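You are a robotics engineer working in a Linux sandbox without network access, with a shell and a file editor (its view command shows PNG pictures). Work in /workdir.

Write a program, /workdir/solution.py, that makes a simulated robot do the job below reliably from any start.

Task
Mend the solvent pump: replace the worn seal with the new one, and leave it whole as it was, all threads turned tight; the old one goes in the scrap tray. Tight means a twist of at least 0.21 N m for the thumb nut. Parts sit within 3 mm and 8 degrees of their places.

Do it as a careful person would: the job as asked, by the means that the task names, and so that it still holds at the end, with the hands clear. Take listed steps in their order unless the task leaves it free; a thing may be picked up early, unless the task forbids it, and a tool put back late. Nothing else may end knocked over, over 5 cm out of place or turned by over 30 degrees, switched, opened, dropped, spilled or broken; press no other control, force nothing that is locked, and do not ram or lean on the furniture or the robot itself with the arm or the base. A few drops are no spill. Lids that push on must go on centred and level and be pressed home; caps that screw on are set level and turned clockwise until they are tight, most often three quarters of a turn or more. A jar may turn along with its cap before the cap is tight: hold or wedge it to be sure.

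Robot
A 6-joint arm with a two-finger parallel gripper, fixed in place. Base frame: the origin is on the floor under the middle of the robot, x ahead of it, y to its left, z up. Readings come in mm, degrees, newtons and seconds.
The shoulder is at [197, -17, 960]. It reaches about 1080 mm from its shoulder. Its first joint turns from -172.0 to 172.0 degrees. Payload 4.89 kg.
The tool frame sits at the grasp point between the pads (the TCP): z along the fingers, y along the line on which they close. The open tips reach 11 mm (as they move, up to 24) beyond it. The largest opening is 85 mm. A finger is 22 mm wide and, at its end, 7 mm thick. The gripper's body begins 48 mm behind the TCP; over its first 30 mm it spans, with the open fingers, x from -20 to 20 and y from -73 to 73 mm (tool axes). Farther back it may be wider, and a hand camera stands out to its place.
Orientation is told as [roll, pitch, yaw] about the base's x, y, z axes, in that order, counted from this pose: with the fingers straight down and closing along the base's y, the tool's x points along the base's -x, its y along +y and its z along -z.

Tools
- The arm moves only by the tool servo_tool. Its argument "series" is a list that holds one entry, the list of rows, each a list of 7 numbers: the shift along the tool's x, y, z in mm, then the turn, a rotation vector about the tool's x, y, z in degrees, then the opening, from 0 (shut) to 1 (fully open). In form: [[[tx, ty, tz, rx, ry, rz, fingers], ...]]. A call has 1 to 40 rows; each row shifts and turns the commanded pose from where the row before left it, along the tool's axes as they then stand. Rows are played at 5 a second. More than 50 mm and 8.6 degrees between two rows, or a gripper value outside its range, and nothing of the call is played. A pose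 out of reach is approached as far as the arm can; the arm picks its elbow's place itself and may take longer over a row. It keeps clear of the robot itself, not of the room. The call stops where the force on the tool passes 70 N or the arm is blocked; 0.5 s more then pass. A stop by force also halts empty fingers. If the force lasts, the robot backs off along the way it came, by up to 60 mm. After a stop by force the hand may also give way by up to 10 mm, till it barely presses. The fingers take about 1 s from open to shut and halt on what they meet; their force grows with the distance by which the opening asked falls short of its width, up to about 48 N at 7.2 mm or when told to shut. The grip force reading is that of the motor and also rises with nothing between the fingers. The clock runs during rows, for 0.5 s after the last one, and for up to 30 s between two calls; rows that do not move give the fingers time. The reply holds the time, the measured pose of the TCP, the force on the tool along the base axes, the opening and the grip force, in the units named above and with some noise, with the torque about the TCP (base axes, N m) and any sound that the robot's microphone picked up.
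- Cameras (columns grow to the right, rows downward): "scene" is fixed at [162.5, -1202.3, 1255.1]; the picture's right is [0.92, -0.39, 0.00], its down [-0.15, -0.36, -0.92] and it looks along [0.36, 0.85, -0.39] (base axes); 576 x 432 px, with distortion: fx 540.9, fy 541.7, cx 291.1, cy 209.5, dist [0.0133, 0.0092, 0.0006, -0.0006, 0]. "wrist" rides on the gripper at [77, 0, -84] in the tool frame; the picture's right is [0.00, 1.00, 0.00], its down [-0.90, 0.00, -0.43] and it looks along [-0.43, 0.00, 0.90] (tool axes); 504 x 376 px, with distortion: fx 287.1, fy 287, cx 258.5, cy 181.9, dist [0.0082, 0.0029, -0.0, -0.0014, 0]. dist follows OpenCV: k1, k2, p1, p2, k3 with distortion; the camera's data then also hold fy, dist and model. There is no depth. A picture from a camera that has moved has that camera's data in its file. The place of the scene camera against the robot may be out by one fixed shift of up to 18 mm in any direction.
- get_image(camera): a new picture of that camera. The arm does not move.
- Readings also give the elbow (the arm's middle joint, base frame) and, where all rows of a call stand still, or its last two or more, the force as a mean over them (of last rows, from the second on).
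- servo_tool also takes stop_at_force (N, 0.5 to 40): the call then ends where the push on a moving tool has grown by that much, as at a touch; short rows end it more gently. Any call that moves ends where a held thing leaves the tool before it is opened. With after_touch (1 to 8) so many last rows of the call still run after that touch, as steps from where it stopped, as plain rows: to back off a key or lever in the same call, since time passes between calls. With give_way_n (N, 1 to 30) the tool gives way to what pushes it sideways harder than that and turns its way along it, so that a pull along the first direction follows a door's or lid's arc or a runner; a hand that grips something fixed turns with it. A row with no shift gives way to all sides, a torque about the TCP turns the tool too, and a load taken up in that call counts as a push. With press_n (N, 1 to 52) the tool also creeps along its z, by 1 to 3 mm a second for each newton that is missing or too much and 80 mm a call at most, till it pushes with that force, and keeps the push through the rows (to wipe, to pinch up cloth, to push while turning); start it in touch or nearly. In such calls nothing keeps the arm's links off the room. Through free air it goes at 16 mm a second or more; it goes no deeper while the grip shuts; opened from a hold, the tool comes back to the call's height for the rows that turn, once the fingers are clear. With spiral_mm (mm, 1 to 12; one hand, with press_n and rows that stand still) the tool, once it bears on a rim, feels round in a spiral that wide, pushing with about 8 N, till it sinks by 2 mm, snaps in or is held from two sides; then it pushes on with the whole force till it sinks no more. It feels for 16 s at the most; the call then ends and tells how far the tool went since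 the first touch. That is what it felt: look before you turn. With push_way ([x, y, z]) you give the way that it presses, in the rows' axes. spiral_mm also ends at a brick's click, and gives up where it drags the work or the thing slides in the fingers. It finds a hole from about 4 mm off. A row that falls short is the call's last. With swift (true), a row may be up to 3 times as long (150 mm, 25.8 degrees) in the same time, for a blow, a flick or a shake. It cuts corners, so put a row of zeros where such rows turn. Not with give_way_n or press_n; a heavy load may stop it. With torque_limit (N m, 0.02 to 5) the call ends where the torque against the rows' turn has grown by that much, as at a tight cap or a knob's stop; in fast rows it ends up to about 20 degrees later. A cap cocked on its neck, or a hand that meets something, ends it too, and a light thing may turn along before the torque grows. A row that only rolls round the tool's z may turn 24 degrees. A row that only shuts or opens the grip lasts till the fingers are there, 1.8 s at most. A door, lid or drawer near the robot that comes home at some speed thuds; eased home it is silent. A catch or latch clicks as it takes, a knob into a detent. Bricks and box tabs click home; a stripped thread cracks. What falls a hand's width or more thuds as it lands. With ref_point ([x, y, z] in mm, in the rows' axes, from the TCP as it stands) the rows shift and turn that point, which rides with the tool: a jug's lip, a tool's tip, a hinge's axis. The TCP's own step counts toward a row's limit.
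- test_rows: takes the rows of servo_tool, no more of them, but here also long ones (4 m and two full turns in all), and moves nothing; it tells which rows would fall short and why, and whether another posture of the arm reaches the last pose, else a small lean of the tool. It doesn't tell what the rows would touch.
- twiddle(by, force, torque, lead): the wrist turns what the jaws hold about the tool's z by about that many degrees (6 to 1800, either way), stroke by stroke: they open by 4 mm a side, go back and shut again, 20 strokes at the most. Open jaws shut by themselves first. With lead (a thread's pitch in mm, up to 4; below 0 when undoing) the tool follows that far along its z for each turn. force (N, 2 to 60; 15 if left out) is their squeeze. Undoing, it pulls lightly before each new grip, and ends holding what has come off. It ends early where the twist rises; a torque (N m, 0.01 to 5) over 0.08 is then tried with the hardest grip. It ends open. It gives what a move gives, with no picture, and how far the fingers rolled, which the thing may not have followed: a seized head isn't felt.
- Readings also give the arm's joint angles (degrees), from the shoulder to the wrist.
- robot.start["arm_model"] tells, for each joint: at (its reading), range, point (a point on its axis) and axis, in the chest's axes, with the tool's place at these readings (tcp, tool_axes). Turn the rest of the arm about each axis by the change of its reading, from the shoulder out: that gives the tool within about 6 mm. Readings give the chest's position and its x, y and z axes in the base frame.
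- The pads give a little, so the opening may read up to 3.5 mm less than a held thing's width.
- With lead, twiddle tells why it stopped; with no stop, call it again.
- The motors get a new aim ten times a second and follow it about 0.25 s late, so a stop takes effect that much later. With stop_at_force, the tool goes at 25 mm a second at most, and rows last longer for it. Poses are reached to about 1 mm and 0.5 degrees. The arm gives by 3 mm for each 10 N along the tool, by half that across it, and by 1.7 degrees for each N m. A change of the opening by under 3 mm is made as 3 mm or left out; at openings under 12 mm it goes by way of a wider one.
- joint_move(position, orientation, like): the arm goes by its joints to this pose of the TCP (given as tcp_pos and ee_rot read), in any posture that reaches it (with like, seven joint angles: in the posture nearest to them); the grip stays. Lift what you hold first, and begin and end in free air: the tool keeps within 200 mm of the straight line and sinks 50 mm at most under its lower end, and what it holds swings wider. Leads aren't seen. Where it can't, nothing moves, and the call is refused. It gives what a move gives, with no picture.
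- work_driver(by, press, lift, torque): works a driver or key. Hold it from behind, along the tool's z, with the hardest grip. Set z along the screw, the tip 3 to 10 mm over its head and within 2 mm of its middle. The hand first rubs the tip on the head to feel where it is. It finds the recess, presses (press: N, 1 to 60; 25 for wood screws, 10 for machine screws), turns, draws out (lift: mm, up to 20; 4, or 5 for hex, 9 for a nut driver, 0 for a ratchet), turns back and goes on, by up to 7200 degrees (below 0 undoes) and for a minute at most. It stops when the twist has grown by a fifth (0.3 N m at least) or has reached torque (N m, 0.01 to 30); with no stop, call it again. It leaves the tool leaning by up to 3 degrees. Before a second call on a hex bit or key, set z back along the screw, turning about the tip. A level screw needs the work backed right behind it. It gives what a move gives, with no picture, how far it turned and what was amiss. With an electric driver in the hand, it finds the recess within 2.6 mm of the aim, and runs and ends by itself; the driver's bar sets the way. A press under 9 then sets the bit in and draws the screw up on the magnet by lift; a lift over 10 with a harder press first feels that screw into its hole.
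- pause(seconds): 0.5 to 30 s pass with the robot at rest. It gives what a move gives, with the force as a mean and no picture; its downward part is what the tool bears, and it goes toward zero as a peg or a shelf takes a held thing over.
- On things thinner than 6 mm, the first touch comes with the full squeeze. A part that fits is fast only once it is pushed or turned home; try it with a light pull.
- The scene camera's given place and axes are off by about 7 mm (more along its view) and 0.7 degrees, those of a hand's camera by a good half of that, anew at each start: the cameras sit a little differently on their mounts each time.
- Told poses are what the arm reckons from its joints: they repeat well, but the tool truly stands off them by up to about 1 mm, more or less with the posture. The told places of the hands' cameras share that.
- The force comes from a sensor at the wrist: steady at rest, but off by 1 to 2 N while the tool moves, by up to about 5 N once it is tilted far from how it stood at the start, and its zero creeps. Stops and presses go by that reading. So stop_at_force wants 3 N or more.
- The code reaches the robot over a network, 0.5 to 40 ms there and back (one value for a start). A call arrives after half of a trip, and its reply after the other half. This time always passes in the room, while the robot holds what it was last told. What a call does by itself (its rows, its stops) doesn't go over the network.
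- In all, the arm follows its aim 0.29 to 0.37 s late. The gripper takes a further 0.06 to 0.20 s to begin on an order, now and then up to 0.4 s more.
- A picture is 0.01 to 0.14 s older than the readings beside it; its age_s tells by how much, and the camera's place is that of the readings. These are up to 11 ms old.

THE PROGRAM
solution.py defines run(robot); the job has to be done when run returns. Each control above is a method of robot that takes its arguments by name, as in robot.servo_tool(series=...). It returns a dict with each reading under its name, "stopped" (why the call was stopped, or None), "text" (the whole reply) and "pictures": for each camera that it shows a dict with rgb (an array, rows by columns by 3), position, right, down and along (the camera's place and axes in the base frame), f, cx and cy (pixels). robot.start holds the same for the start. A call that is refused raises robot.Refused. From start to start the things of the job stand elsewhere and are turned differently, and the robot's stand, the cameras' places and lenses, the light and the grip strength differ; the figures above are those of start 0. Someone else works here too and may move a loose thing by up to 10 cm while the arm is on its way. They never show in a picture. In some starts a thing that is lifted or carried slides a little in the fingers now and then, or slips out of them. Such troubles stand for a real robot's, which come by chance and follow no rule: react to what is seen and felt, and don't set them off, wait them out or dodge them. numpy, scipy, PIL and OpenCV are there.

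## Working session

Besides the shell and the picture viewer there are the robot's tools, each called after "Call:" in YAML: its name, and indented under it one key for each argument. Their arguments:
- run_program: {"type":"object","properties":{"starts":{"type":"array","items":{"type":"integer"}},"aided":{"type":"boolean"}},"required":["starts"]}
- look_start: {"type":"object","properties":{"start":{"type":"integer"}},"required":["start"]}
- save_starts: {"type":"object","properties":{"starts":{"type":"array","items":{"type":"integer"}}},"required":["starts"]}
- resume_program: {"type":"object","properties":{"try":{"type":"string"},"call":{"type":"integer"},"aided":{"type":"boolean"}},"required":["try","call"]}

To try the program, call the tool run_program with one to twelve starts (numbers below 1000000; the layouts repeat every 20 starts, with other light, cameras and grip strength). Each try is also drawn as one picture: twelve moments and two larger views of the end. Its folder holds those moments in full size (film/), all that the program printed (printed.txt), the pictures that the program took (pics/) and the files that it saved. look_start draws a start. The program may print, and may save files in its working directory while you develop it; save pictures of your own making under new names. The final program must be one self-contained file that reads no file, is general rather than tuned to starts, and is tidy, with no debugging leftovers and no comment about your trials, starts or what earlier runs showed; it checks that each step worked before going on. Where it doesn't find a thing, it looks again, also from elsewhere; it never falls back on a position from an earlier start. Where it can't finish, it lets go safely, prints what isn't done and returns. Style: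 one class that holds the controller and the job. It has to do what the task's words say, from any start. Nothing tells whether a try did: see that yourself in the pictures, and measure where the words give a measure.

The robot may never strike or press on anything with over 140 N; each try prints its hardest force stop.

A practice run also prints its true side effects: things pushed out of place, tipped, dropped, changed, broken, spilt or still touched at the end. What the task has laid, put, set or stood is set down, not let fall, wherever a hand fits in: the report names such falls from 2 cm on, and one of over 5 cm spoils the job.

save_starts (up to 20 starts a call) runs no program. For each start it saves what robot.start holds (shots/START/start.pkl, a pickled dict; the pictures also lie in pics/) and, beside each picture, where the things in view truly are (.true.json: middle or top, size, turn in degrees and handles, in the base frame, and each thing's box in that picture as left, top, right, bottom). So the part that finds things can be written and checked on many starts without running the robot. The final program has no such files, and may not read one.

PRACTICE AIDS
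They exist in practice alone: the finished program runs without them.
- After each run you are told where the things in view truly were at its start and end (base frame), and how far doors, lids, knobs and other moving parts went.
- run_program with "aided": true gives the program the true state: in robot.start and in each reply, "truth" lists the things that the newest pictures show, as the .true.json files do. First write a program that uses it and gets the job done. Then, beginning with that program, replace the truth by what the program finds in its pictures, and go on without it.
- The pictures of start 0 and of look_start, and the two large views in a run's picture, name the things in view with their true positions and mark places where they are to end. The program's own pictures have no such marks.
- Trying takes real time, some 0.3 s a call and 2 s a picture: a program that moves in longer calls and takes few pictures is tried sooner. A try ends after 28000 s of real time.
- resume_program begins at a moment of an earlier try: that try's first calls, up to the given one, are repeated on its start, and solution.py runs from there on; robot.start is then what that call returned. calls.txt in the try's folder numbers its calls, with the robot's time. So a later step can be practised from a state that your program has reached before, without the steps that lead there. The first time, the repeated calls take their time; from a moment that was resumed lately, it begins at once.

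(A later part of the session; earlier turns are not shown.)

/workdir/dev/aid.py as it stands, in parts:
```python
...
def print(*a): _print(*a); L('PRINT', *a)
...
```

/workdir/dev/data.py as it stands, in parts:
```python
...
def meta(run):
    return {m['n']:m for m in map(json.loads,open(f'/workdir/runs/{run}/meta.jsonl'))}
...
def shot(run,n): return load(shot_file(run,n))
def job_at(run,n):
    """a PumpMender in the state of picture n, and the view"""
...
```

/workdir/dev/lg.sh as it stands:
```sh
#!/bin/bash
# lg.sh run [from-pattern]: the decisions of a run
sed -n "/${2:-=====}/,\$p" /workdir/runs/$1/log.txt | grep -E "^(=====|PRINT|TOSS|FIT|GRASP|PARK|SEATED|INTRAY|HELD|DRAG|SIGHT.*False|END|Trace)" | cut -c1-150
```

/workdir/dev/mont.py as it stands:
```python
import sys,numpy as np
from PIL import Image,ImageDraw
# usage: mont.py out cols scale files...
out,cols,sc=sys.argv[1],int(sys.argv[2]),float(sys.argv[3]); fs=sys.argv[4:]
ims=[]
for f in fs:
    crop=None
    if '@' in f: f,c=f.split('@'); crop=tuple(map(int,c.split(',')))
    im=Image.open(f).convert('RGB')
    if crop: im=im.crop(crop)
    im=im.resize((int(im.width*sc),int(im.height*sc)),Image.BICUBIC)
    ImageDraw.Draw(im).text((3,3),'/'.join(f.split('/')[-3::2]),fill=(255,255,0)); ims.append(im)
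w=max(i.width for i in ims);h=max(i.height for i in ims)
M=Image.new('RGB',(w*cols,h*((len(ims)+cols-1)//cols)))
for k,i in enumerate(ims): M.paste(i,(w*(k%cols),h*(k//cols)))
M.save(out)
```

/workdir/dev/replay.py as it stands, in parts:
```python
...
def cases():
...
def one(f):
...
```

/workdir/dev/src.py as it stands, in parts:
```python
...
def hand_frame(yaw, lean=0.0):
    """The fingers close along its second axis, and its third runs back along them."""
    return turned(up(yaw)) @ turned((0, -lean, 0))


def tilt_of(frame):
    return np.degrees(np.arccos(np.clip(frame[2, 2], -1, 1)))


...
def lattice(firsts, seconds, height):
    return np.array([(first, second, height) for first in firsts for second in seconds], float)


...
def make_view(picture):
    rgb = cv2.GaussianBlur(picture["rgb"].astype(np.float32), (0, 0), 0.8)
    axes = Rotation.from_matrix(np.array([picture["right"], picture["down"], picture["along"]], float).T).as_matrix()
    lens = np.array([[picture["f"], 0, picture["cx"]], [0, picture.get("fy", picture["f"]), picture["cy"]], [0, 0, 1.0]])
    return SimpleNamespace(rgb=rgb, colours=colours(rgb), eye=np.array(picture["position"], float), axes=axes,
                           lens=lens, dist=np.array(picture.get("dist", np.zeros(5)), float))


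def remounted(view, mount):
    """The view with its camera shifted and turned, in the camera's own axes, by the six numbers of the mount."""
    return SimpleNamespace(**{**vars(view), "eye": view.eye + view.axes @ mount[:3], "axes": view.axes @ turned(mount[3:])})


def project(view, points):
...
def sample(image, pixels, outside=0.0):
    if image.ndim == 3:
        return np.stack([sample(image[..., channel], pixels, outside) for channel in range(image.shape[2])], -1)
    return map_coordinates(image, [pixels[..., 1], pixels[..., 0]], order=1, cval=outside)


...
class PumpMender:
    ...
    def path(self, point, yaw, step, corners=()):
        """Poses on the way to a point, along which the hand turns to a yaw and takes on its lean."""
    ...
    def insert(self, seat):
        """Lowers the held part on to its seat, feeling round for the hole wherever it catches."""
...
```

```bash
cd /workdir; grep -B9 -m2 "PRINT Setback: the hand met" runs/023_start349/log.txt | cut -c1-240;  dev/lg.sh 023_start349 | grep -A40 "GRASP left thumb nut off \[-10.0, 0.0, 17.0\] yaw -131" | head -30
```

```text
#105 servo 4  t 249.9 [696.4, -334.1, 844.6] [0.0, -0.1, -155.3] j6 116.9 F [0.2, -0.2, 0.7] Tz 0.0 gap 85.2 0.1 
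#106 PIC new_seal[577, -284, 746]y5t0 pump_head[615, -400, 831]y-90t0 clamp_bar[615, -400, 846]y-90t0 thumb_nut[675, -342, 747]y76t0 thumb_nut[744, -310, 747]y77t0 scrap_tray[690, -600, 752]y-123t0
FIT left thumb nut reach 40 ('R', [59.8, 57.8, -0.0], 'tilt', 0, 'match', 0.87) true tilt 0 err 1.3
GRASP left thumb nut off [-10.0, 0.0, 17.0] yaw 228 lean 0 w 27.4 cost 14.4 room 0.6
#107 servo 4  t 257.1 [696.4, -333.8, 934.9] [0.0, -0.1, -155.3] j6 116.9 F [-0.4, 0.0, 0.3] Tz -0.02 gap 41.5 0.1 
#108 servo 4  t 258.6 [682.1, -335.9, 934.7] [0.1, -0.1, -132.6] j6 93.3 F [-0.4, -0.2, 0.2] Tz 0.0 gap 41.5 0.1 
#109 servo 4  t 260.0 [681.7, -335.6, 819.7] [0.1, -0.1, -132.7] j6 93.4 F [-0.8, -0.6, 0.4] Tz 0.01 gap 41.5 0.0 
#110 servo 2 {'stop_at_force': 4} t 261.1 [681.5, -335.5, 816.8] [0.1, -0.1, -132.7] j6 93.4 F [0.3, -0.5, 0.1] Tz 0.01 gap 41.5 0.1 
#111 servo 2 {'stop_at_force': 6} t 262.4 [680.7, -335.3, 808.2] [0.0, -0.1, -132.7] j6 93.4 F [0.0, 0.8, 1.7] Tz 0.0 gap 41.5 0.0 stopped in row 1: the force on the tool changed by as much as was asked; the commanded pose now lies on the r
PRINT Setback: the hand met something on its way.
--
#134 servo 16  t 304.7 [696.2, -333.4, 934.6] [-0.1, 0.1, -155.0] j6 116.5 F [-1.1, -0.2, 0.5] Tz 0.0 gap 85.2 0.0 
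#135 servo 4  t 306.2 [696.0, -333.6, 844.4] [-0.1, 0.1, -154.9] j6 116.5 F [-0.5, 0.4, 0.1] Tz 0.01 gap 85.2 0.0 
#136 PIC new_seal[577, -284, 746]y5t0 pump_head[615, -400, 831]y-90t0 clamp_bar[615, -400, 846]y-90t0 thumb_nut[675, -342, 747]y76t0 thumb_nut[744, -310, 747]y77t0 scrap_tray[690, -600, 752]y-123t0
FIT left thumb nut reach 40 ('R', [59.7, 57.7, 0.0], 'tilt', 0, 'match', 0.87) true tilt 0 err 1.3
GRASP left thumb nut off [-10.0, 0.0, 17.0] yaw 229 lean 0 w 27.4 cost 14.4 room 0.1
#137 servo 4  t 313.5 [695.8, -333.0, 934.8] [-0.2, 0.0, -154.9] j6 116.5 F [0.0, 0.7, 0.7] Tz 0.0 gap 41.5 0.1 
#138 servo 5  t 315.2 [681.1, -335.5, 934.4] [-0.1, 0.1, -130.7] j6 91.3 F [-0.3, 0.3, 0.3] Tz 0.0 gap 41.5 0.1 
#139 servo 4  t 316.6 [680.9, -335.5, 819.5] [-0.1, 0.1, -130.7] j6 91.4 F [0.0, 0.5, 1.1] Tz 0.01 gap 41.5 0.0 
#140 servo 2 {'stop_at_force': 6} t 318.1 [681.1, -335.3, 807.9] [-0.3, 0.0, -130.7] j6 91.4 F [-0.3, -0.2, 1.1] Tz 0.02 gap 41.5 0.1 stopped in row 1: the force on the tool changed by as much as was asked; the commanded pose now lies on th
PRINT Setback: the hand met something on its way.
GRASP left thumb nut off [-10.0, 0.0, 17.0] yaw -131 lean 0 w 27.4 cost 14.4 room 0.1
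PRINT Setback: the hand met something on its way.
SEATED left thumb nut False
FIT left thumb nut reach 220 ('R', [59.7, 57.6, 0.0], 'tilt', 0, 'match', 0.86) true tilt 0 err 1.5
FIT left thumb nut reach 40 ('R', [59.7, 57.7, -0.0], 'tilt', 0, 'match', 0.87) true tilt 0 err 1.3
GRASP left thumb nut off [5.0, 0.0, 17.0] yaw 329 lean 0 w 27.4 cost 6.0 room -6.4
DRAG left thumb nut [59.7, 57.7, -0.0]
PRINT Setback: the left thumb nut lay too near something to be taken.
SEATED left thumb nut False
FIT left thumb nut reach 220 ('R', [81.6, 94.9, -0.0], 'tilt', 0, 'match', 1.0) true tilt 0 err 1.2
FIT left thumb nut reach 40 ('R', [81.9, 95.1, -0.0], 'tilt', 0, 'match', 0.96) true tilt 0 err 1.0
GRASP left thumb nut off [0.0, 0.0, 17.0] yaw -5 lean 0 w 27.4 cost 0.2 room 12.6
PARK left thumb nut [90.0, 160.0, 0.0] 0 0
===== take_off clamp bar
PARK clamp bar [40.0, 230.0, 0.0] 240 0
===== take_off pump head
PARK pump head [140.0, 240.0, 0.0] 270 0
===== scrap worn seal
INTRAY True
===== put_on new seal
GRASP new seal off [0.0, 0.0, 20.0] yaw -80 lean 0 w 24.0 cost 0.3 room 15.4
TOSS new seal [-0.4, 1.0, 124.7]
PRINT Setback: let go for practice.
SEATED new seal False
FIT new seal reach 220 ('R', [31.3, 96.0, 0.0], 'tilt', 0, 'match', 0.54) true tilt 0 err 0.8
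FIT new seal reach 40 ('R', [31.1, 95.9, -0.0], 'tilt', 0, 'match', 0.63) true tilt 0 err 0.9
GRASP new seal off [-0.0, 0.0, 20.0] yaw 244 lean 0 w 24.0 cost 0.9 room 3.3
SEATED new seal True
===== put_on pump head
GRASP pump head off [0.0, -0.0, 20.0] yaw -90 lean 0 w 44.1 cost 0.4 room 31.4
```

```bash
cd /workdir; cat dev/show.py; cat /tmp/t21.py; dev/lg.sh 023_start352 | tail -22 | head -14;  dev/lg.sh 023_start355 | tail -75 | head -40
```

```text
import sys; sys.path.insert(0,'/workdir/dev')
from data import *
# usage: s.py run:n ... -> /tmp/a.png montage
import subprocess
fs=[]
for a in sys.argv[3:]:
    crop=''
    if '@' in a: a,crop=a.split('@'); crop='@'+crop
    r,n=a.split(':'); fs.append(shot_file(r,int(n))+crop)
subprocess.run(['python','/workdir/dev/mont.py','/tmp/a.png',sys.argv[1],sys.argv[2],*fs])
import sys; sys.path.insert(0,'/workdir/dev')
run,pic=sys.argv[1],int(sys.argv[2])
sys.argv=['x',run]
from replay import *
lm,ft=src.likely_spots,src.fit_by_tip
cur={}
def lm2(v,c,rad,pts,ap):
    r=lm(v,c,rad,pts,ap); print('  spots',c,[(x-cur['t']).round().tolist() for x in r]); return r
def ft2(v,p,t):
    r=ft(v,p,t); print('   tip',(t-cur['t']).round(),[(round(float(f.match),2),round(tilt_of(f.frame))) for f in r]); return r
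src.likely_spots,src.fit_by_tip=lm2,ft2
for f in cases():
    if f['pics'][0]==pic:
        cur['t']=np.array(f['t']['centre']); print(f['run'],f['pics'],f['t']); print(one(f))
FIT clamp bar reach 220 None true tilt 90 err None
FIT clamp bar reach 220 None true tilt 90 err None
PRINT Setback: the clamp bar is nowhere to be seen.
SEATED clamp bar False
FIT clamp bar reach 220 None true tilt 90 err None
FIT clamp bar reach 220 None true tilt 90 err None
FIT clamp bar reach 220 None true tilt 90 err None
FIT clamp bar reach 220 None true tilt 90 err None
FIT clamp bar reach 220 None true tilt 90 err None
FIT clamp bar reach 220 None true tilt 90 err None
PRINT Setback: the clamp bar is nowhere to be seen.
SEATED clamp bar False
FIT clamp bar reach 220 None true tilt 90 err None
FIT clamp bar reach 220 None true tilt 90 err None
===== measure_pump 
===== survey 
===== take_off right thumb nut
PARK right thumb nut [70.0, 140.0, 0.0] 120 0
TOSS right thumb nut [68.6, 91.9, 120.4]
PRINT Setback: let go for practice.
SEATED right thumb nut False
FIT right thumb nut reach 220 ('R', [67.0, 48.6, -0.0], 'tilt', 0, 'match', 0.88) true tilt 0 err 0.9
FIT right thumb nut reach 40 ('R', [67.5, 49.0, -0.0], 'tilt', 0, 'match', 0.88) true tilt 0 err 1.2
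GRASP right thumb nut off [-10.0, -0.0, 17.0] yaw -121 lean 0 w 27.4 cost 21.0 room -2.0
DRAG right thumb nut [67.5, 49.0, -0.0]
PRINT Setback: the right thumb nut lay too near something to be taken.
SEATED right thumb nut False
FIT right thumb nut reach 220 ('R', [98.0, 80.1, -0.0], 'tilt', 0, 'match', 0.95) true tilt 0 err 1.5
FIT right thumb nut reach 40 ('R', [98.1, 80.7, -0.0], 'tilt', 0, 'match', 0.94) true tilt 0 err 1.5
GRASP right thumb nut off [-0.0, -0.0, 17.0] yaw 65 lean 0 w 27.4 cost 2.2 room 11.0
PARK right thumb nut [80.0, 140.0, 0.0] 90 0
===== take_off left thumb nut
PARK left thumb nut [10.0, 170.0, 0.0] 120 0
===== take_off clamp bar
PARK clamp bar [170.0, 0.0, 0.0] 270 0
TOSS clamp bar [77.8, 0.3, 140.4]
PRINT Setback: let go for practice.
SEATED clamp bar False
FIT clamp bar reach 220 ('f', [48.2, -5.5, 58.1], 'tilt', 11, 'match', 0.97) true tilt 168 err 0.5
FIT clamp bar reach 40 ('f', [48.2, -5.2, 58.5], 'tilt', 12, 'match', 0.95) true tilt 168 err 1.0
GRASP clamp bar off [40.0, -0.0, 20.0] yaw -90 lean 0 w 28.0 cost 48.1 room -1.5
DRAG clamp bar [48.2, -5.2, 58.5]
PRINT Setback: the clamp bar lay too near something to be taken.
SEATED clamp bar False
FIT clamp bar reach 220 ('f', [48.2, -5.6, 58.0], 'tilt', 12, 'match', 0.97) true tilt 168 err 0.4
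FIT clamp bar reach 40 ('f', [48.2, -5.3, 58.3], 'tilt', 12, 'match', 0.97) true tilt 168 err 0.7
GRASP clamp bar off [-40.0, -0.0, 20.0] yaw -90 lean 0 w 28.0 cost 48.2 room -1.7
DRAG clamp bar [48.2, -5.3, 58.3]
PRINT Setback: the clamp bar lay too near something to be taken.
SEATED clamp bar False
FIT clamp bar reach 220 ('f', [48.2, -5.7, 57.9], 'tilt', 11, 'match', 0.97) true tilt 168 err 0.3
FIT clamp bar reach 40 ('f', [48.2, -5.3, 58.1], 'tilt', 11, 'match', 0.94) true tilt 168 err 0.6
GRASP clamp bar off [-40.0, -0.0, 20.0] yaw 90 lean 0 w 28.0 cost 48.1 room -1.5
PRINT Setback: the hand met something on its way.
```

```bash
cd /workdir; for r in 352 355 354; do echo == $r; python - <<E
import json
fs=[json.loads(l) for l in open('runs/023_start$r/fits.jsonl')]
import itertools
for f in fs[-46:-36] if len(fs)>46 else fs[-10:]: print(f['name'],f['pics'],f['reach'],f['t'] and (f['t']['centre'],f['t']['tilt']))
E
done; dev/lg.sh 023_start355 | tail -36 | head -24; dev/lg.sh 023_start354 | grep -n -m12 -E "TOSS|PARK|nowhere"
```

```text
== 352
new seal [247, 249, 251] 220 ([714.0, -516.0, 746.0], 180)
new seal [254, 258, 261] 40 ([714.0, -516.0, 746.0], 180)
new seal [275, 277, 279] 220 ([632.0, -366.0, 746.0], 180)
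new seal [282, 286, 290] 40 ([632.0, -366.0, 746.0], 180)
new seal [312, 314, 316] 220 ([572.0, -232.0, 751.0], 90)
new seal [319, 323, 327] 40 ([572.0, -232.0, 751.0], 90)
new seal [350, 352, 354] 220 ([577.0, -230.0, 746.0], 0)
new seal [357, 361, 365] 40 ([577.0, -230.0, 746.0], 0)
pump head [395, 397, 399] 220 ([631.0, -370.0, 771.0], 0)
pump head [402, 406, 410] 40 ([631.0, -370.0, 771.0], 0)
== 355
clamp bar [281, 283, 285] 220 ([513.0, -257.0, 804.0], 168)
clamp bar [288, 292, 296] 40 ([513.0, -257.0, 804.0], 168)
clamp bar [310, 312, 314] 220 ([513.0, -257.0, 804.0], 168)
clamp bar [317, 321, 325] 40 ([513.0, -257.0, 804.0], 168)
clamp bar [343, 345, 347] 220 ([542.0, -300.0, 779.0], 33)
clamp bar [349, 351, 353] 220 ([542.0, -300.0, 779.0], 33)
clamp bar [355, 357, 359] 220 ([542.0, -300.0, 779.0], 33)
clamp bar [361, 363, 365] 220 ([542.0, -300.0, 779.0], 33)
clamp bar [367, 369, 371] 220 ([542.0, -300.0, 779.0], 33)
clamp bar [373, 375, 377] 220 ([542.0, -300.0, 779.0], 33)
== 354
pump head [142, 144, 146] 220 ([774.0, -216.0, 762.0], 90)
pump head [148, 151, 154] 40 ([774.0, -216.0, 762.0], 90)
pump head [170, 172, 174] 220 ([768.0, -211.0, 762.0], 90)
pump head [176, 179, 182] 40 ([768.0, -211.0, 762.0], 90)
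new seal [233, 235, 237] 220 ([921.0, 223.0, 168.0], 90)
new seal [239, 241, 243] 220 ([921.0, 223.0, 168.0], 90)
new seal [245, 247, 249] 220 ([921.0, 223.0, 168.0], 90)
new seal [251, 253, 255] 220 ([921.0, 223.0, 168.0], 90)
new seal [257, 259, 261] 220 ([921.0, 223.0, 168.0], 90)
new seal [263, 265, 267] 220 ([921.0, 223.0, 168.0], 90)
PRINT Setback: the clamp bar lay too near something to be taken.
SEATED clamp bar False
FIT clamp bar reach 220 ('f', [48.2, -5.7, 57.9], 'tilt', 11, 'match', 0.97) true tilt 168 err 0.3
FIT clamp bar reach 40 ('f', [48.2, -5.3, 58.1], 'tilt', 11, 'match', 0.94) true tilt 168 err 0.6
GRASP clamp bar off [-40.0, -0.0, 20.0] yaw 90 lean 0 w 28.0 cost 48.1 room -1.5
PRINT Setback: the hand met something on its way.
SEATED clamp bar False
FIT clamp bar reach 220 ('f', [48.3, -5.4, 58.1], 'tilt', 12, 'match', 0.92) true tilt 168 err 0.5
FIT clamp bar reach 40 ('f', [48.2, -5.1, 58.2], 'tilt', 11, 'match', 0.94) true tilt 168 err 0.8
GRASP clamp bar off [40.0, -0.0, 20.0] yaw -270 lean 0 w 28.0 cost 53.9 room -1.7
DRAG clamp bar [48.2, -5.1, 58.2]
PRINT Setback: the clamp bar lay too near something to be taken.
SEATED clamp bar False
FIT clamp bar reach 220 ('f', [48.8, -5.5, 58.2], 'tilt', 14, 'match', 0.96) true tilt 168 err 0.7
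FIT clamp bar reach 40 ('f', [48.2, -5.4, 58.3], 'tilt', 11, 'match', 0.94) true tilt 168 err 0.7
GRASP clamp bar off [25.0, 0.0, 20.0] yaw -90 lean 0 w 28.0 cost 32.8 room -3.2
DRAG clamp bar [48.2, -5.4, 58.3]
PRINT Setback: the clamp bar lay too near something to be taken.
SEATED clamp bar False
FIT clamp bar reach 220 ('f', [48.3, -5.4, 58.2], 'tilt', 12, 'match', 0.98) true tilt 168 err 0.6
FIT clamp bar reach 40 ('f', [48.2, -5.2, 58.3], 'tilt', 11, 'match', 0.94) true tilt 168 err 0.8
GRASP clamp bar off [-25.0, 0.0, 20.0] yaw 90 lean 0 w 28.0 cost 33.1 room -3.4
PARK clamp bar [110.0, 250.0, 0.0] 330 -15
TOSS clamp bar [56.2, -13.9, 159.9]
4:PARK right thumb nut [150.0, -90.0, 0.0] 120 0
6:PARK left thumb nut [180.0, 20.0, 0.0] 210 0
8:PARK clamp bar [200.0, 150.0, 0.0] 270 0
10:PARK pump head [40.0, 170.0, 0.0] 270 0
11:TOSS pump head [53.3, 61.7, 130.2]
17:PARK pump head [80.0, 210.0, 0.0] 300 -45
18:TOSS pump head [189.0, 101.7, 72.1]
24:PARK pump head [80.0, 210.0, 0.0] 300 -45
25:TOSS pump head [190.7, 96.8, 74.2]
31:PARK pump head [80.0, 210.0, 0.0] 300 -45
44:PRINT Setback: the new seal is nowhere to be seen.
52:PRINT Setback: the new seal is nowhere to be seen.
```

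```bash
cd /workdir; python - <<E
import json
fs=[json.loads(l) for l in open('runs/023_start352/fits.jsonl')]
for f in fs:
    if 'bar' in f['name']: print(f['name'],f['pics'],f['reach'],f['t'] and (f['t']['centre'],f['t']['tilt']))
E

```

```text
clamp bar [102, 104, 106] 220 ([713.0, -405.0, 752.0], 28)
clamp bar [109, 113, 116] 40 ([713.0, -405.0, 752.0], 28)
clamp bar [132, 134, 136] 220 ([714.0, -406.0, 751.0], 26)
clamp bar [139, 143, 146] 40 ([714.0, -406.0, 751.0], 26)
clamp bar [162, 164, 166] 220 ([718.0, -407.0, 746.0], 0)
clamp bar [168, 170, 172] 220 ([718.0, -407.0, 746.0], 0)
clamp bar [174, 176, 178] 220 ([718.0, -407.0, 746.0], 0)
clamp bar [180, 182, 184] 220 ([718.0, -407.0, 746.0], 0)
clamp bar [186, 189, 193] 40 ([718.0, -407.0, 746.0], 0)
clamp bar [448, 450, 452] 220 ([611.0, -589.0, 769.0], 90)
clamp bar [454, 456, 458] 220 ([611.0, -589.0, 769.0], 90)
clamp bar [460, 462, 464] 220 ([611.0, -589.0, 769.0], 90)
clamp bar [466, 468, 470] 220 ([611.0, -589.0, 769.0], 90)
clamp bar [473, 475, 477] 220 ([611.0, -589.0, 769.0], 90)
clamp bar [480, 482, 484] 220 ([611.0, -589.0, 769.0], 90)
clamp bar [491, 493, 495] 220 ([611.0, -589.0, 769.0], 90)
clamp bar [497, 499, 501] 220 ([611.0, -589.0, 769.0], 90)
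clamp bar [503, 505, 507] 220 ([611.0, -589.0, 769.0], 90)
clamp bar [509, 511, 513] 220 ([611.0, -589.0, 769.0], 90)
clamp bar [515, 517, 519] 220 ([611.0, -589.0, 769.0], 90)
clamp bar [522, 524, 526] 220 ([611.0, -589.0, 769.0], 90)
clamp bar [533, 535, 537] 220 ([611.0, -589.0, 769.0], 90)
clamp bar [539, 541, 543] 220 ([611.0, -589.0, 769.0], 90)
clamp bar [545, 547, 549] 220 ([611.0, -589.0, 769.0], 90)
clamp bar [551, 553, 555] 220 ([611.0, -589.0, 769.0], 90)
clamp bar [558, 560, 562] 220 ([611.0, -589.0, 769.0], 90)
clamp bar [565, 567, 569] 220 ([611.0, -589.0, 769.0], 90)
clamp bar [576, 578, 580] 220 ([611.0, -589.0, 769.0], 90)
clamp bar [582, 584, 586] 220 ([611.0, -589.0, 769.0], 90)
clamp bar [588, 590, 592] 220 ([611.0, -589.0, 769.0], 90)
clamp bar [594, 596, 598] 220 ([611.0, -589.0, 769.0], 90)
clamp bar [600, 602, 604] 220 ([611.0, -589.0, 769.0], 90)
clamp bar [607, 609, 611] 220 ([611.0, -589.0, 769.0], 90)
clamp bar [618, 620, 622] 220 ([611.0, -589.0, 769.0], 90)
clamp bar [624, 626, 628] 220 ([611.0, -589.0, 769.0], 90)
clamp bar [630, 632, 634] 220 ([611.0, -589.0, 769.0], 90)
clamp bar [636, 638, 640] 220 ([611.0, -589.0, 769.0], 90)
clamp bar [642, 644, 646] 220 ([611.0, -589.0, 769.0], 90)
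clamp bar [649, 651, 653] 220 ([611.0, -589.0, 769.0], 90)
clamp bar [660, 662, 664] 220 ([611.0, -589.0, 769.0], 90)
clamp bar [666, 668, 670] 220 ([611.0, -589.0, 769.0], 90)
clamp bar [672, 674, 676] 220 ([611.0, -589.0, 769.0], 90)
clamp bar [678, 680, 682] 220 ([611.0, -589.0, 769.0], 90)
clamp bar [684, 686, 688] 220 ([611.0, -589.0, 769.0], 90)
clamp bar [691, 693, 695] 220 ([611.0, -589.0, 769.0], 90)
```

```bash
cd /workdir; python dev/show.py 3 1 023_start352:448 023_start352:450 023_start352:452 023_start355:343 023_start355:345 023_start355:347 023_start352:162 023_start352:164 023_start352:166
```

```text
(no output)
```

View /tmp/a.png

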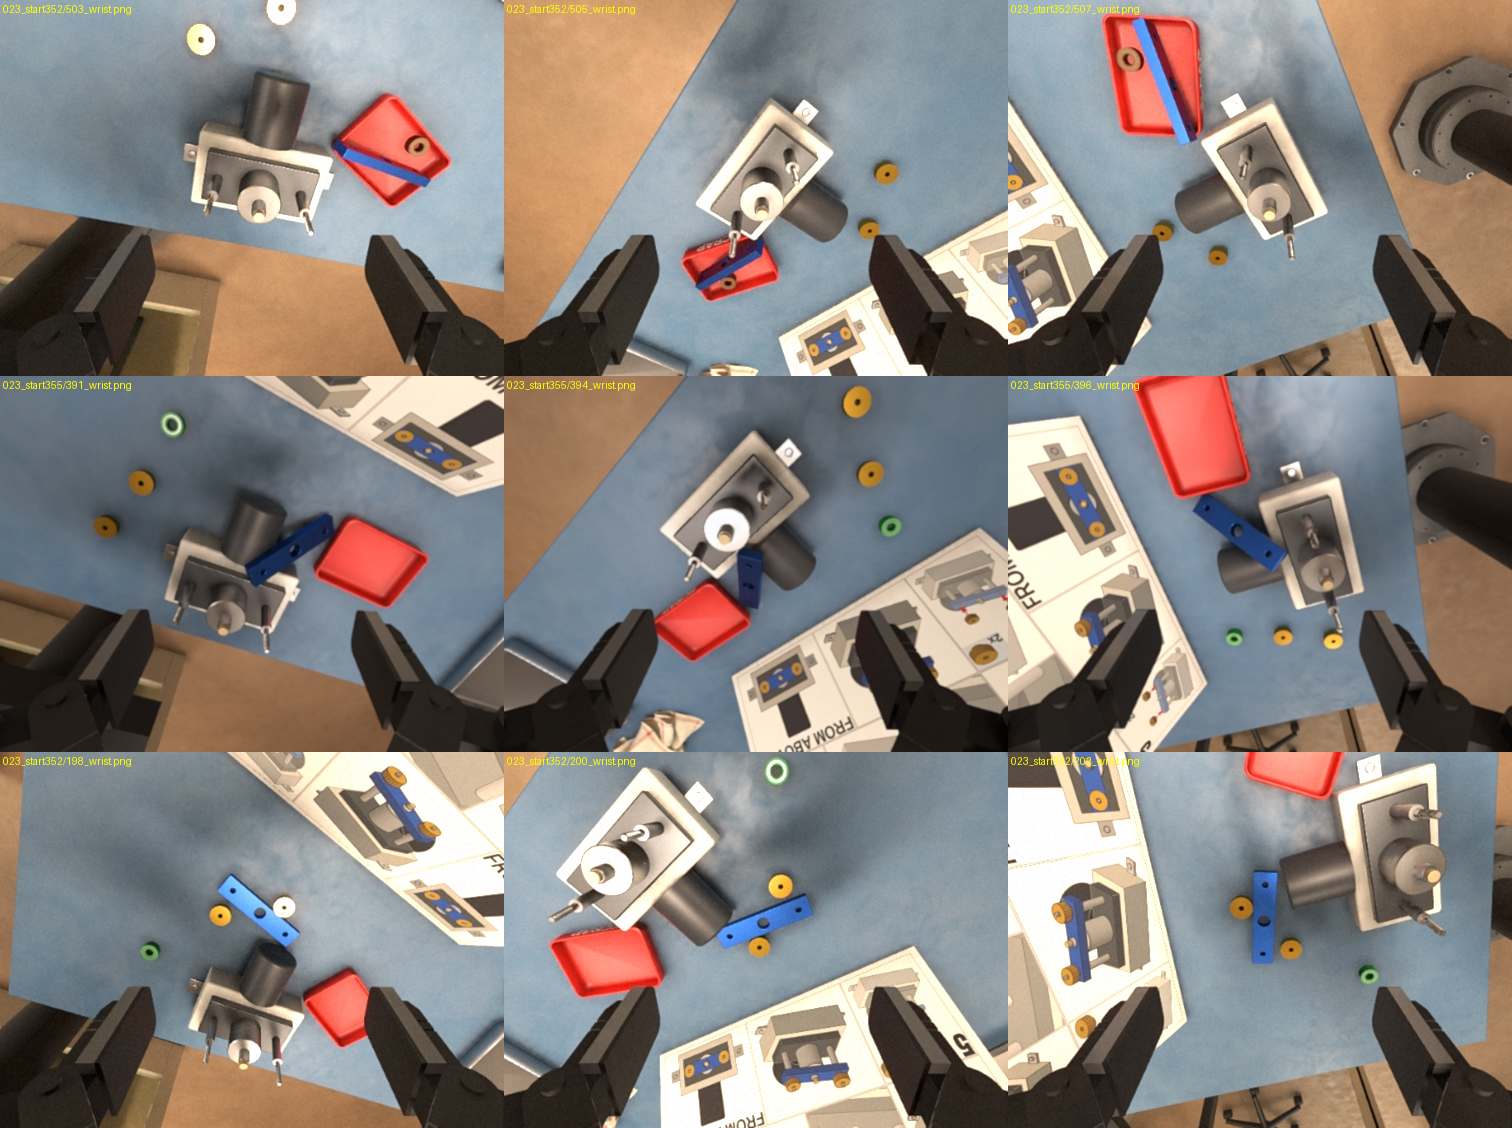

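```bash
cd /workdir; cat > /tmp/t30.py <<'E'
import sys; sys.path.insert(0,'/workdir/dev')
run,pic=sys.argv[1],int(sys.argv[2])
sys.argv=['x',run]
from replay import *
lm,lp=src.likely_spots,src.likely_pose
cur={}
def lm2(*a):
    r=lm(*a); print('  spots',a[1],[(x-cur['t']).round().tolist() for x in r]); return r
def lp2(v,p,m,f,rest):
    r=lp(v,p,m,f,rest); print('   pose from',(m-cur['t']).round(),round(tilt_of(f)),rest,'->',round(r[0],2),(r[1]-cur['t']).round(),round(tilt_of(r[2]))); return r
src.likely_spots,src.likely_pose=lm2,lp2
for f in cases():
    if f['pics'][0]==pic:
        cur['t']=np.array(f['t']['centre']); print(f['run'],f['pics'],f['t']['centre'],f['t']['tilt']); print(one(f))
E
python /tmp/t30.py 023_start352 448; python /tmp/t30.py 023_start355 343; python /tmp/t30.py 023_start352 162
```

```text
023_start352 [448, 450, 452] [611.0, -589.0, 769.0] 90
  spots navy [[-9.0, -49.0, 1.0], [11.0, 51.0, 17.0]]
   pose from [ -9. -49. -23.] 0 True -> 0.31 [ -1. -13. -23.] 0
   pose from [ -9. -49.   1.] 0 False -> 0.39 [-12.  -1.   8.] 11
   pose from [ -9. -49. -15.] 90 True -> 0.34 [  4.  -1. -15.] 90
   pose from [ -9. -49.   1.] 90 False -> 0.45 [  3.  -7. -10.] 103
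   pose from [ 11.  51. -23.] 0 True -> 0.31 [ -1. -13. -23.] 0
   pose from [11. 51. 17.] 0 False -> 0.42 [13. -2. 14.] 16
   pose from [ 11.  51. -15.] 90 True -> 0.34 [  4.  -1. -15.] 90
   pose from [11. 51. 17.] 90 False -> 0.38 [ 8.  4. 22.] 83
BAD 23.352:448 lamp bar wide z29  t90  1s | 
023_start355 [343, 345, 347] [542.0, -300.0, 779.0] 33
  spots navy [[-24.0, 28.0, 23.0], [16.0, -16.0, -25.0], [-36.0, -4.0, 95.0]]
   pose from [-24.  28. -33.] 0 True -> 0.31 [  5.  13. -33.] 0
   pose from [-24.  28.  23.] 0 False -> 0.37 [ 4. -6.  6.] 23
   pose from [-24.  28. -25.] 90 True -> 0.28 [-13.  -4. -25.] 90
   pose from [-24.  28.  23.] 90 False -> 0.36 [16.  2. 24.] 95
   pose from [ 16. -16. -33.] 0 True -> 0.31 [  5.  13. -33.] 0
   pose from [ 16. -16. -25.] 0 False -> 0.31 [  4.  13. -30.] 1
   pose from [ 16. -16. -25.] 90 True -> 0.29 [ -7.  -4. -25.] 90
   pose from [ 16. -16. -25.] 90 False -> 0.37 [ 2. -7.  7.] 102
   pose from [-36.  -4. -33.] 0 True -> 0.28 [-17.  -4. -33.] 0
   pose from [-36.  -4.  95.] 0 False -> 0.22 [-30.  -6.  79.] 6
   pose from [-36.  -4. -25.] 90 True -> 0.28 [-11.  -4. -25.] 90
   pose from [-36.  -4.  95.] 90 False -> 0.25 [-29.  -8.  81.] 95
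BAD 23.355:343 lamp bar wide z39  t33  2s | 
023_start352 [162, 164, 166] [718.0, -407.0, 746.0] 0
  spots navy [[-15.0, -43.0, 4.0], [13.0, 45.0, 4.0], [-19.0, -63.0, 84.0]]
   pose from [-15. -43.   0.] 0 True -> 0.47 [ 2. -1.  0.] 0
   pose from [-15. -43.   4.] 0 False -> 0.54 [ 2.  0. -5.] 5
   pose from [-15. -43.   8.] 90 True -> 0.44 [-5.  1.  8.] 90
   pose from [-15. -43.   4.] 90 False -> 0.59 [-3.  0.  9.] 78
   pose from [13. 45.  0.] 0 True -> 0.47 [ 2. -2.  0.] 0
   pose from [13. 45.  4.] 0 False -> 0.54 [ 3.  2. -4.] 21
   pose from [13. 45.  8.] 90 True -> 0.44 [-5.  1.  8.] 90
   pose from [13. 45.  4.] 90 False -> 0.59 [-3. -0.  8.] 77
   pose from [-19. -63.   0.] 0 True -> 0.47 [ 2. -2.  0.] 0
   pose from [-19. -63.  84.] 0 False -> 0.2 [  2. -14.  69.] 5
   pose from [-19. -63.   8.] 90 True -> 0.44 [-4.  1.  8.] 90
   pose from [-19. -63.  84.] 90 False -> 0.25 [ -2. -12.  49.] 112
ok  23.352:162 lamp bar wide z6   t0   2s | f s0.52 m0.36 e12  t78  | f s0.52 m0.35 e12  t78 
```

```bash
cd /workdir; cat dev/data.py | head -60; cat > /tmp/t31.py <<'E'
import sys; sys.path.insert(0,'/workdir/dev')
from data import *; from src import *
rows=[]
for run,ns in (('023_start352',(448,450,452)),('023_start355',(343,345,347)),('023_start352',(162,164,166))):
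    r=[]
    for n in ns:
        m,v=job_at(run,n)[:2]
        R,G,B=np.moveaxis(v.rgb,-1,0); b=(B-R)/(R+G+B+15)
        print(run,n,'bench blueness pct',np.percentile(b[b>0.03],[10,50,90,97]).round(2))
        r.append(cv2.applyColorMap((np.clip(b/0.6,0,1)*255).astype(np.uint8),cv2.COLORMAP_JET))
    rows.append(np.hstack(r))
cv2.imwrite('/tmp/a.png',np.vstack(rows))
E
python /tmp/t31.py
```

```text
import json,glob,numpy as np
from PIL import Image
def load(f):
    d=json.load(open(f[:-4]+'.json')); d['rgb']=np.array(Image.open(f).convert('RGB')); return d
def survey(i):
    d=f'/workdir/runs/{"009" if i<10 else "010"}_start{i}'
    T={}
    for t in json.load(open(d+'/truth.json')): T.setdefault(t['name'],t)
    return load(d+'/pics/000_scene.png'),[load(f) for f in sorted(glob.glob(d+'/pics/*wrist.png'))[1:]],T
def meta(run):
    return {m['n']:m for m in map(json.loads,open(f'/workdir/runs/{run}/meta.jsonl'))}
def shot_file(run,n):
    fs=[f for f in sorted(glob.glob(f'/workdir/runs/{run}/pics/*.png'),key=lambda f:int(f.split('/')[-1].split('_')[0])) if not f.split('/')[-1].startswith('000')]
    return fs[list(meta(run)).index(n)]
def shot(run,n): return load(shot_file(run,n))
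def job_at(run,n):
    """a PumpMender in the state of picture n, and the view"""
    import pickle,src,types
    i=int(run.split('start')[1])%20; M=meta(run)[n]
    m=src.PumpMender(types.SimpleNamespace(start=pickle.load(open(f'/workdir/shots/{i}/start.pkl','rb'))))
    m.origin,m.heading,m.mount=np.array(M['origin']),M['heading'],np.array(M['mount'])
    m.now=dict(m.now,tcp_pos=M['tcp'],ee_rot=M['rot'],finger_gap=M['gap'])
    return m,src.remounted(src.make_view(shot(run,n)),m.mount),M
023_start352 448 bench blueness pct [0.04 0.05 0.07 0.08]
023_start352 450 bench blueness pct [0.04 0.06 0.07 0.08]
023_start352 452 bench blueness pct [0.04 0.06 0.07 0.15]
023_start355 343 bench blueness pct [0.05 0.07 0.1  0.13]
023_start355 345 bench blueness pct [0.05 0.08 0.1  0.1 ]
023_start355 347 bench blueness pct [0.04 0.07 0.09 0.31]
023_start352 162 bench blueness pct [0.03 0.05 0.07 0.16]
023_start352 164 bench blueness pct [0.04 0.05 0.07 0.14]
023_start352 166 bench blueness pct [0.04 0.05 0.08 0.23]
```

View /tmp/a.png

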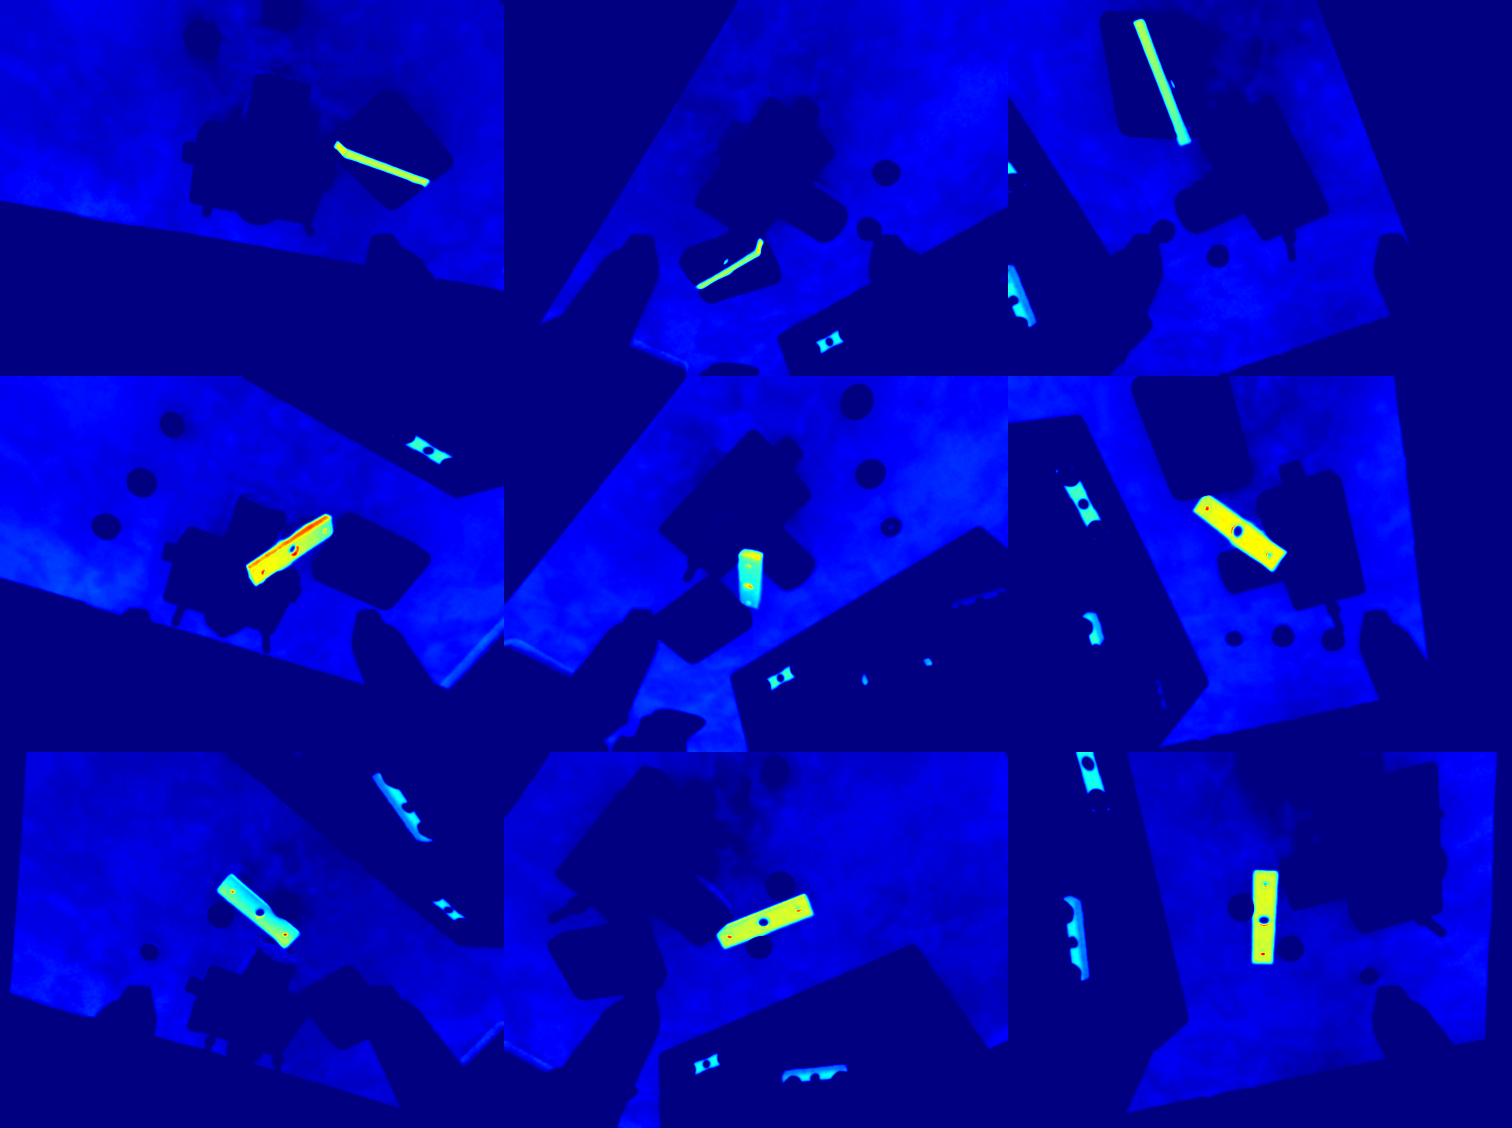

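```bash
cd /workdir; cat > /tmp/t32.py <<'E'
import sys; sys.path.insert(0,'/workdir/dev')
from data import *; from src import *
import os
out=[]
for d in sorted(glob.glob('/workdir/runs/0[12]*')):
    if not os.path.exists(d+'/meta.jsonl') or d.split('/')[-1][:3] not in('017','018','020','021','023','019'): continue
    run=os.path.basename(d); M=meta(run); bs=[];bars=[];hi=[]
    for n in list(M)[1::5][:12]:
        if M[n]['cam']!='wrist': continue
        p=shot(run,n); v=remounted(make_view(p),np.array(M[n]['mount']))
        R,G,B=np.moveaxis(v.rgb,-1,0); b=(B-R)/(R+G+B+15)
        sel=(b>0.02)&(R+G+B>100)
        if sel.mean()<0.1: continue
        bs.append(np.median(b[sel])); hi.append(np.percentile(b[sel],85))
        for t in M[n]['truth']:
            if t['name']=='clamp bar' and t['tilt'] in(0,180) and M[n]['held']!='clamp bar':
                pts=np.array(t['centre'])+lattice((-25,25,-18,18),(-8,8),6)@hand_frame(t['yaw']).T
                px=project(v,pts)
                if (px>0).all() and (px[:,0]<500).all() and (px[:,1]<200).all(): bars.append(np.median(sample(b,px))-bs[-1])
    print(run,'bench',np.round([min(bs),max(bs)],2),'p85-med',np.round(max(np.subtract(hi,bs)),2),'bar-bench',np.round(np.percentile(bars,[0,50]),2) if bars else '')
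E
python /tmp/t32.py
```

```text
017_start100 bench [0.04 0.06] p85-med 0.03 bar-bench [0.3 0.3]
017_start101 bench [0.07 0.08] p85-med 0.02 bar-bench [0.29 0.3 ]
017_start102 bench [0.08 0.1 ] p85-med 0.02 bar-bench [0.25 0.26]
017_start103 bench [0.06 0.07] p85-med 0.01 bar-bench [0.24 0.29]
017_start104 bench [0.03 0.04] p85-med 0.02 bar-bench [0.27 0.28]
017_start105 bench [0.09 0.1 ] p85-med 0.02 bar-bench [0.28 0.29]
017_start106 bench [0.04 0.05] p85-med 0.02 bar-bench [0.29 0.29]
017_start107 bench [0.05 0.07] p85-med 0.02 bar-bench [0.27 0.28]
017_start108 bench [0.06 0.07] p85-med 0.02 bar-bench [0.19 0.29]
017_start109 bench [0.06 0.07] p85-med 0.02 bar-bench [0.29 0.29]
017_start110 bench [0.08 0.09] p85-med 0.02 bar-bench [0.29 0.29]
017_start111 bench [0.08 0.09] p85-med 0.02 bar-bench [0.21 0.28]
018_start112 bench [0.07 0.08] p85-med 0.04 bar-bench [0.18 0.28]
018_start113 bench [0.12 0.13] p85-med 0.02 bar-bench [0.28 0.28]
018_start114 bench [0.04 0.05] p85-med 0.02 bar-bench [0.21 0.28]
018_start115 bench [0.06 0.08] p85-med 0.18 bar-bench [0.29 0.29]
018_start116 bench [0.07 0.08] p85-med 0.02 bar-bench [0.29 0.3 ]
018_start117 bench [0.03 0.04] p85-med 0.01 bar-bench [0.25 0.27]
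018_start118 bench [0.05 0.06] p85-med 0.02 bar-bench [0.13 0.21]
018_start119 bench [0.08 0.1 ] p85-med 0.02 bar-bench [0.23 0.29]
018_start120 bench [0.05 0.07] p85-med 0.02 bar-bench [0.29 0.29]
018_start122 bench [0.03 0.04] p85-med 0.02 bar-bench [0.26 0.3 ]
018_start123 bench [0.1 0.1] p85-med 0.02 bar-bench [0.28 0.29]
018_start124 bench [0.05 0.06] p85-med 0.15 bar-bench [0.25 0.27]
019_start200 bench [0.09 0.11] p85-med 0.03 bar-bench [0.29 0.3 ]
019_start202 bench [0.07 0.08] p85-med 0.03 bar-bench [0.23 0.25]
019_start203 bench [0.05 0.07] p85-med 0.02 bar-bench [0.25 0.29]
019_start204 bench [0.07 0.08] p85-med 0.02 bar-bench [0.27 0.29]
019_start205 bench [0.05 0.07] p85-med 0.02 bar-bench [0.28 0.3 ]
019_start206 bench [0.06 0.08] p85-med 0.02 bar-bench [0.31 0.31]
019_start207 bench [0.06 0.08] p85-med 0.26 bar-bench [0.28 0.29]
019_start209 bench [0.05 0.07] p85-med 0.02 bar-bench [0.26 0.3 ]
019_start211 bench [0.07 0.09] p85-med 0.02 bar-bench [0.26 0.28]
019_start212 bench [0.08 0.1 ] p85-med 0.02 bar-bench [0.19 0.28]
019_start215 bench [0.05 0.07] p85-med 0.02 bar-bench [0.28 0.3 ]
019_start218 bench [0.07 0.08] p85-med 0.11 bar-bench [0.29 0.3 ]
020_start140 bench [0.06 0.07] p85-med 0.03 bar-bench [0.28 0.28]
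020_start142 bench [0.05 0.06] p85-med 0.02 bar-bench [0.12 0.25]
020_start143 bench [0.07 0.07] p85-med 0.02 bar-bench [0.27 0.3 ]
020_start144 bench [0.05 0.06] p85-med 0.02 bar-bench [0.29 0.3 ]
020_start146 bench [0.08 0.09] p85-med 0.03 bar-bench [0.29 0.29]
020_start149 bench [0.05 0.06] p85-med 0.02 bar-bench [0.29 0.29]
020_start151 bench [0.08 0.09] p85-med 0.02 bar-bench [0.27 0.28]
020_start152 bench [0.08 0.09] p85-med 0.02 bar-bench [0.28 0.3 ]
020_start155 bench [0.06 0.07] p85-med 0.02 bar-bench [0.26 0.28]
020_start158 bench [0.06 0.07] p85-med 0.02 bar-bench [0.28 0.29]
021_start300 bench [0.06 0.08] p85-med 0.02 bar-bench [0.19 0.3 ]
021_start301 bench [0.07 0.08] p85-med 0.02 bar-bench [0.25 0.29]
021_start302 bench [0.08 0.1 ] p85-med 0.02 bar-bench [0.2  0.26]
021_start303 bench [0.06 0.08] p85-med 0.02 bar-bench [0.23 0.29]
021_start304 bench [0.08 0.09] p85-med 0.02 bar-bench [0.24 0.26]
021_start305 bench [0.07 0.09] p85-med 0.02 bar-bench [0.29 0.3 ]
021_start306 bench [0.05 0.07] p85-med 0.23 bar-bench [0.26 0.27]
021_start307 bench [0.07 0.09] p85-med 0.02 bar-bench [0.07 0.26]
021_start308 bench [0.06 0.07] p85-med 0.02 bar-bench [0.15 0.21]
021_start309 bench [0.12 0.13] p85-med 0.02 bar-bench [0.2  0.27]
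021_start310 bench [0.08 0.1 ] p85-med 0.02 bar-bench [0.2  0.28]
021_start311 bench [0.06 0.07] p85-med 0.02 bar-bench [0.21 0.29]
023_start342 bench [0.07 0.08] p85-med 0.02 bar-bench [0.24 0.29]
023_start344 bench [0.07 0.08] p85-med 0.02 bar-bench [0.2  0.27]
023_start347 bench [0.11 0.13] p85-med 0.03 bar-bench [0.25 0.27]
023_start349 bench [0.05 0.07] p85-med 0.02 bar-bench [0.15 0.23]
023_start352 bench [0.05 0.06] p85-med 0.02 bar-bench [0.25 0.28]
023_start353 bench [0.05 0.07] p85-med 0.02 bar-bench [0.16 0.24]
023_start354 bench [0.04 0.06] p85-med 0.02 bar-bench [0.3  0.31]
023_start355 bench [0.07 0.08] p85-med 0.02 bar-bench [0.29 0.29]
023_start356 bench [0.05 0.07] p85-med 0.02 bar-bench [0.29 0.29]
023_start357 bench [0.1  0.11] p85-med 0.02 bar-bench [0.23 0.29]
023_start358 bench [0.07 0.08] p85-med 0.02 bar-bench [0.08 0.3 ]
023_start359 bench [0.07 0.08] p85-med 0.02 bar-bench [0.27 0.29]
```

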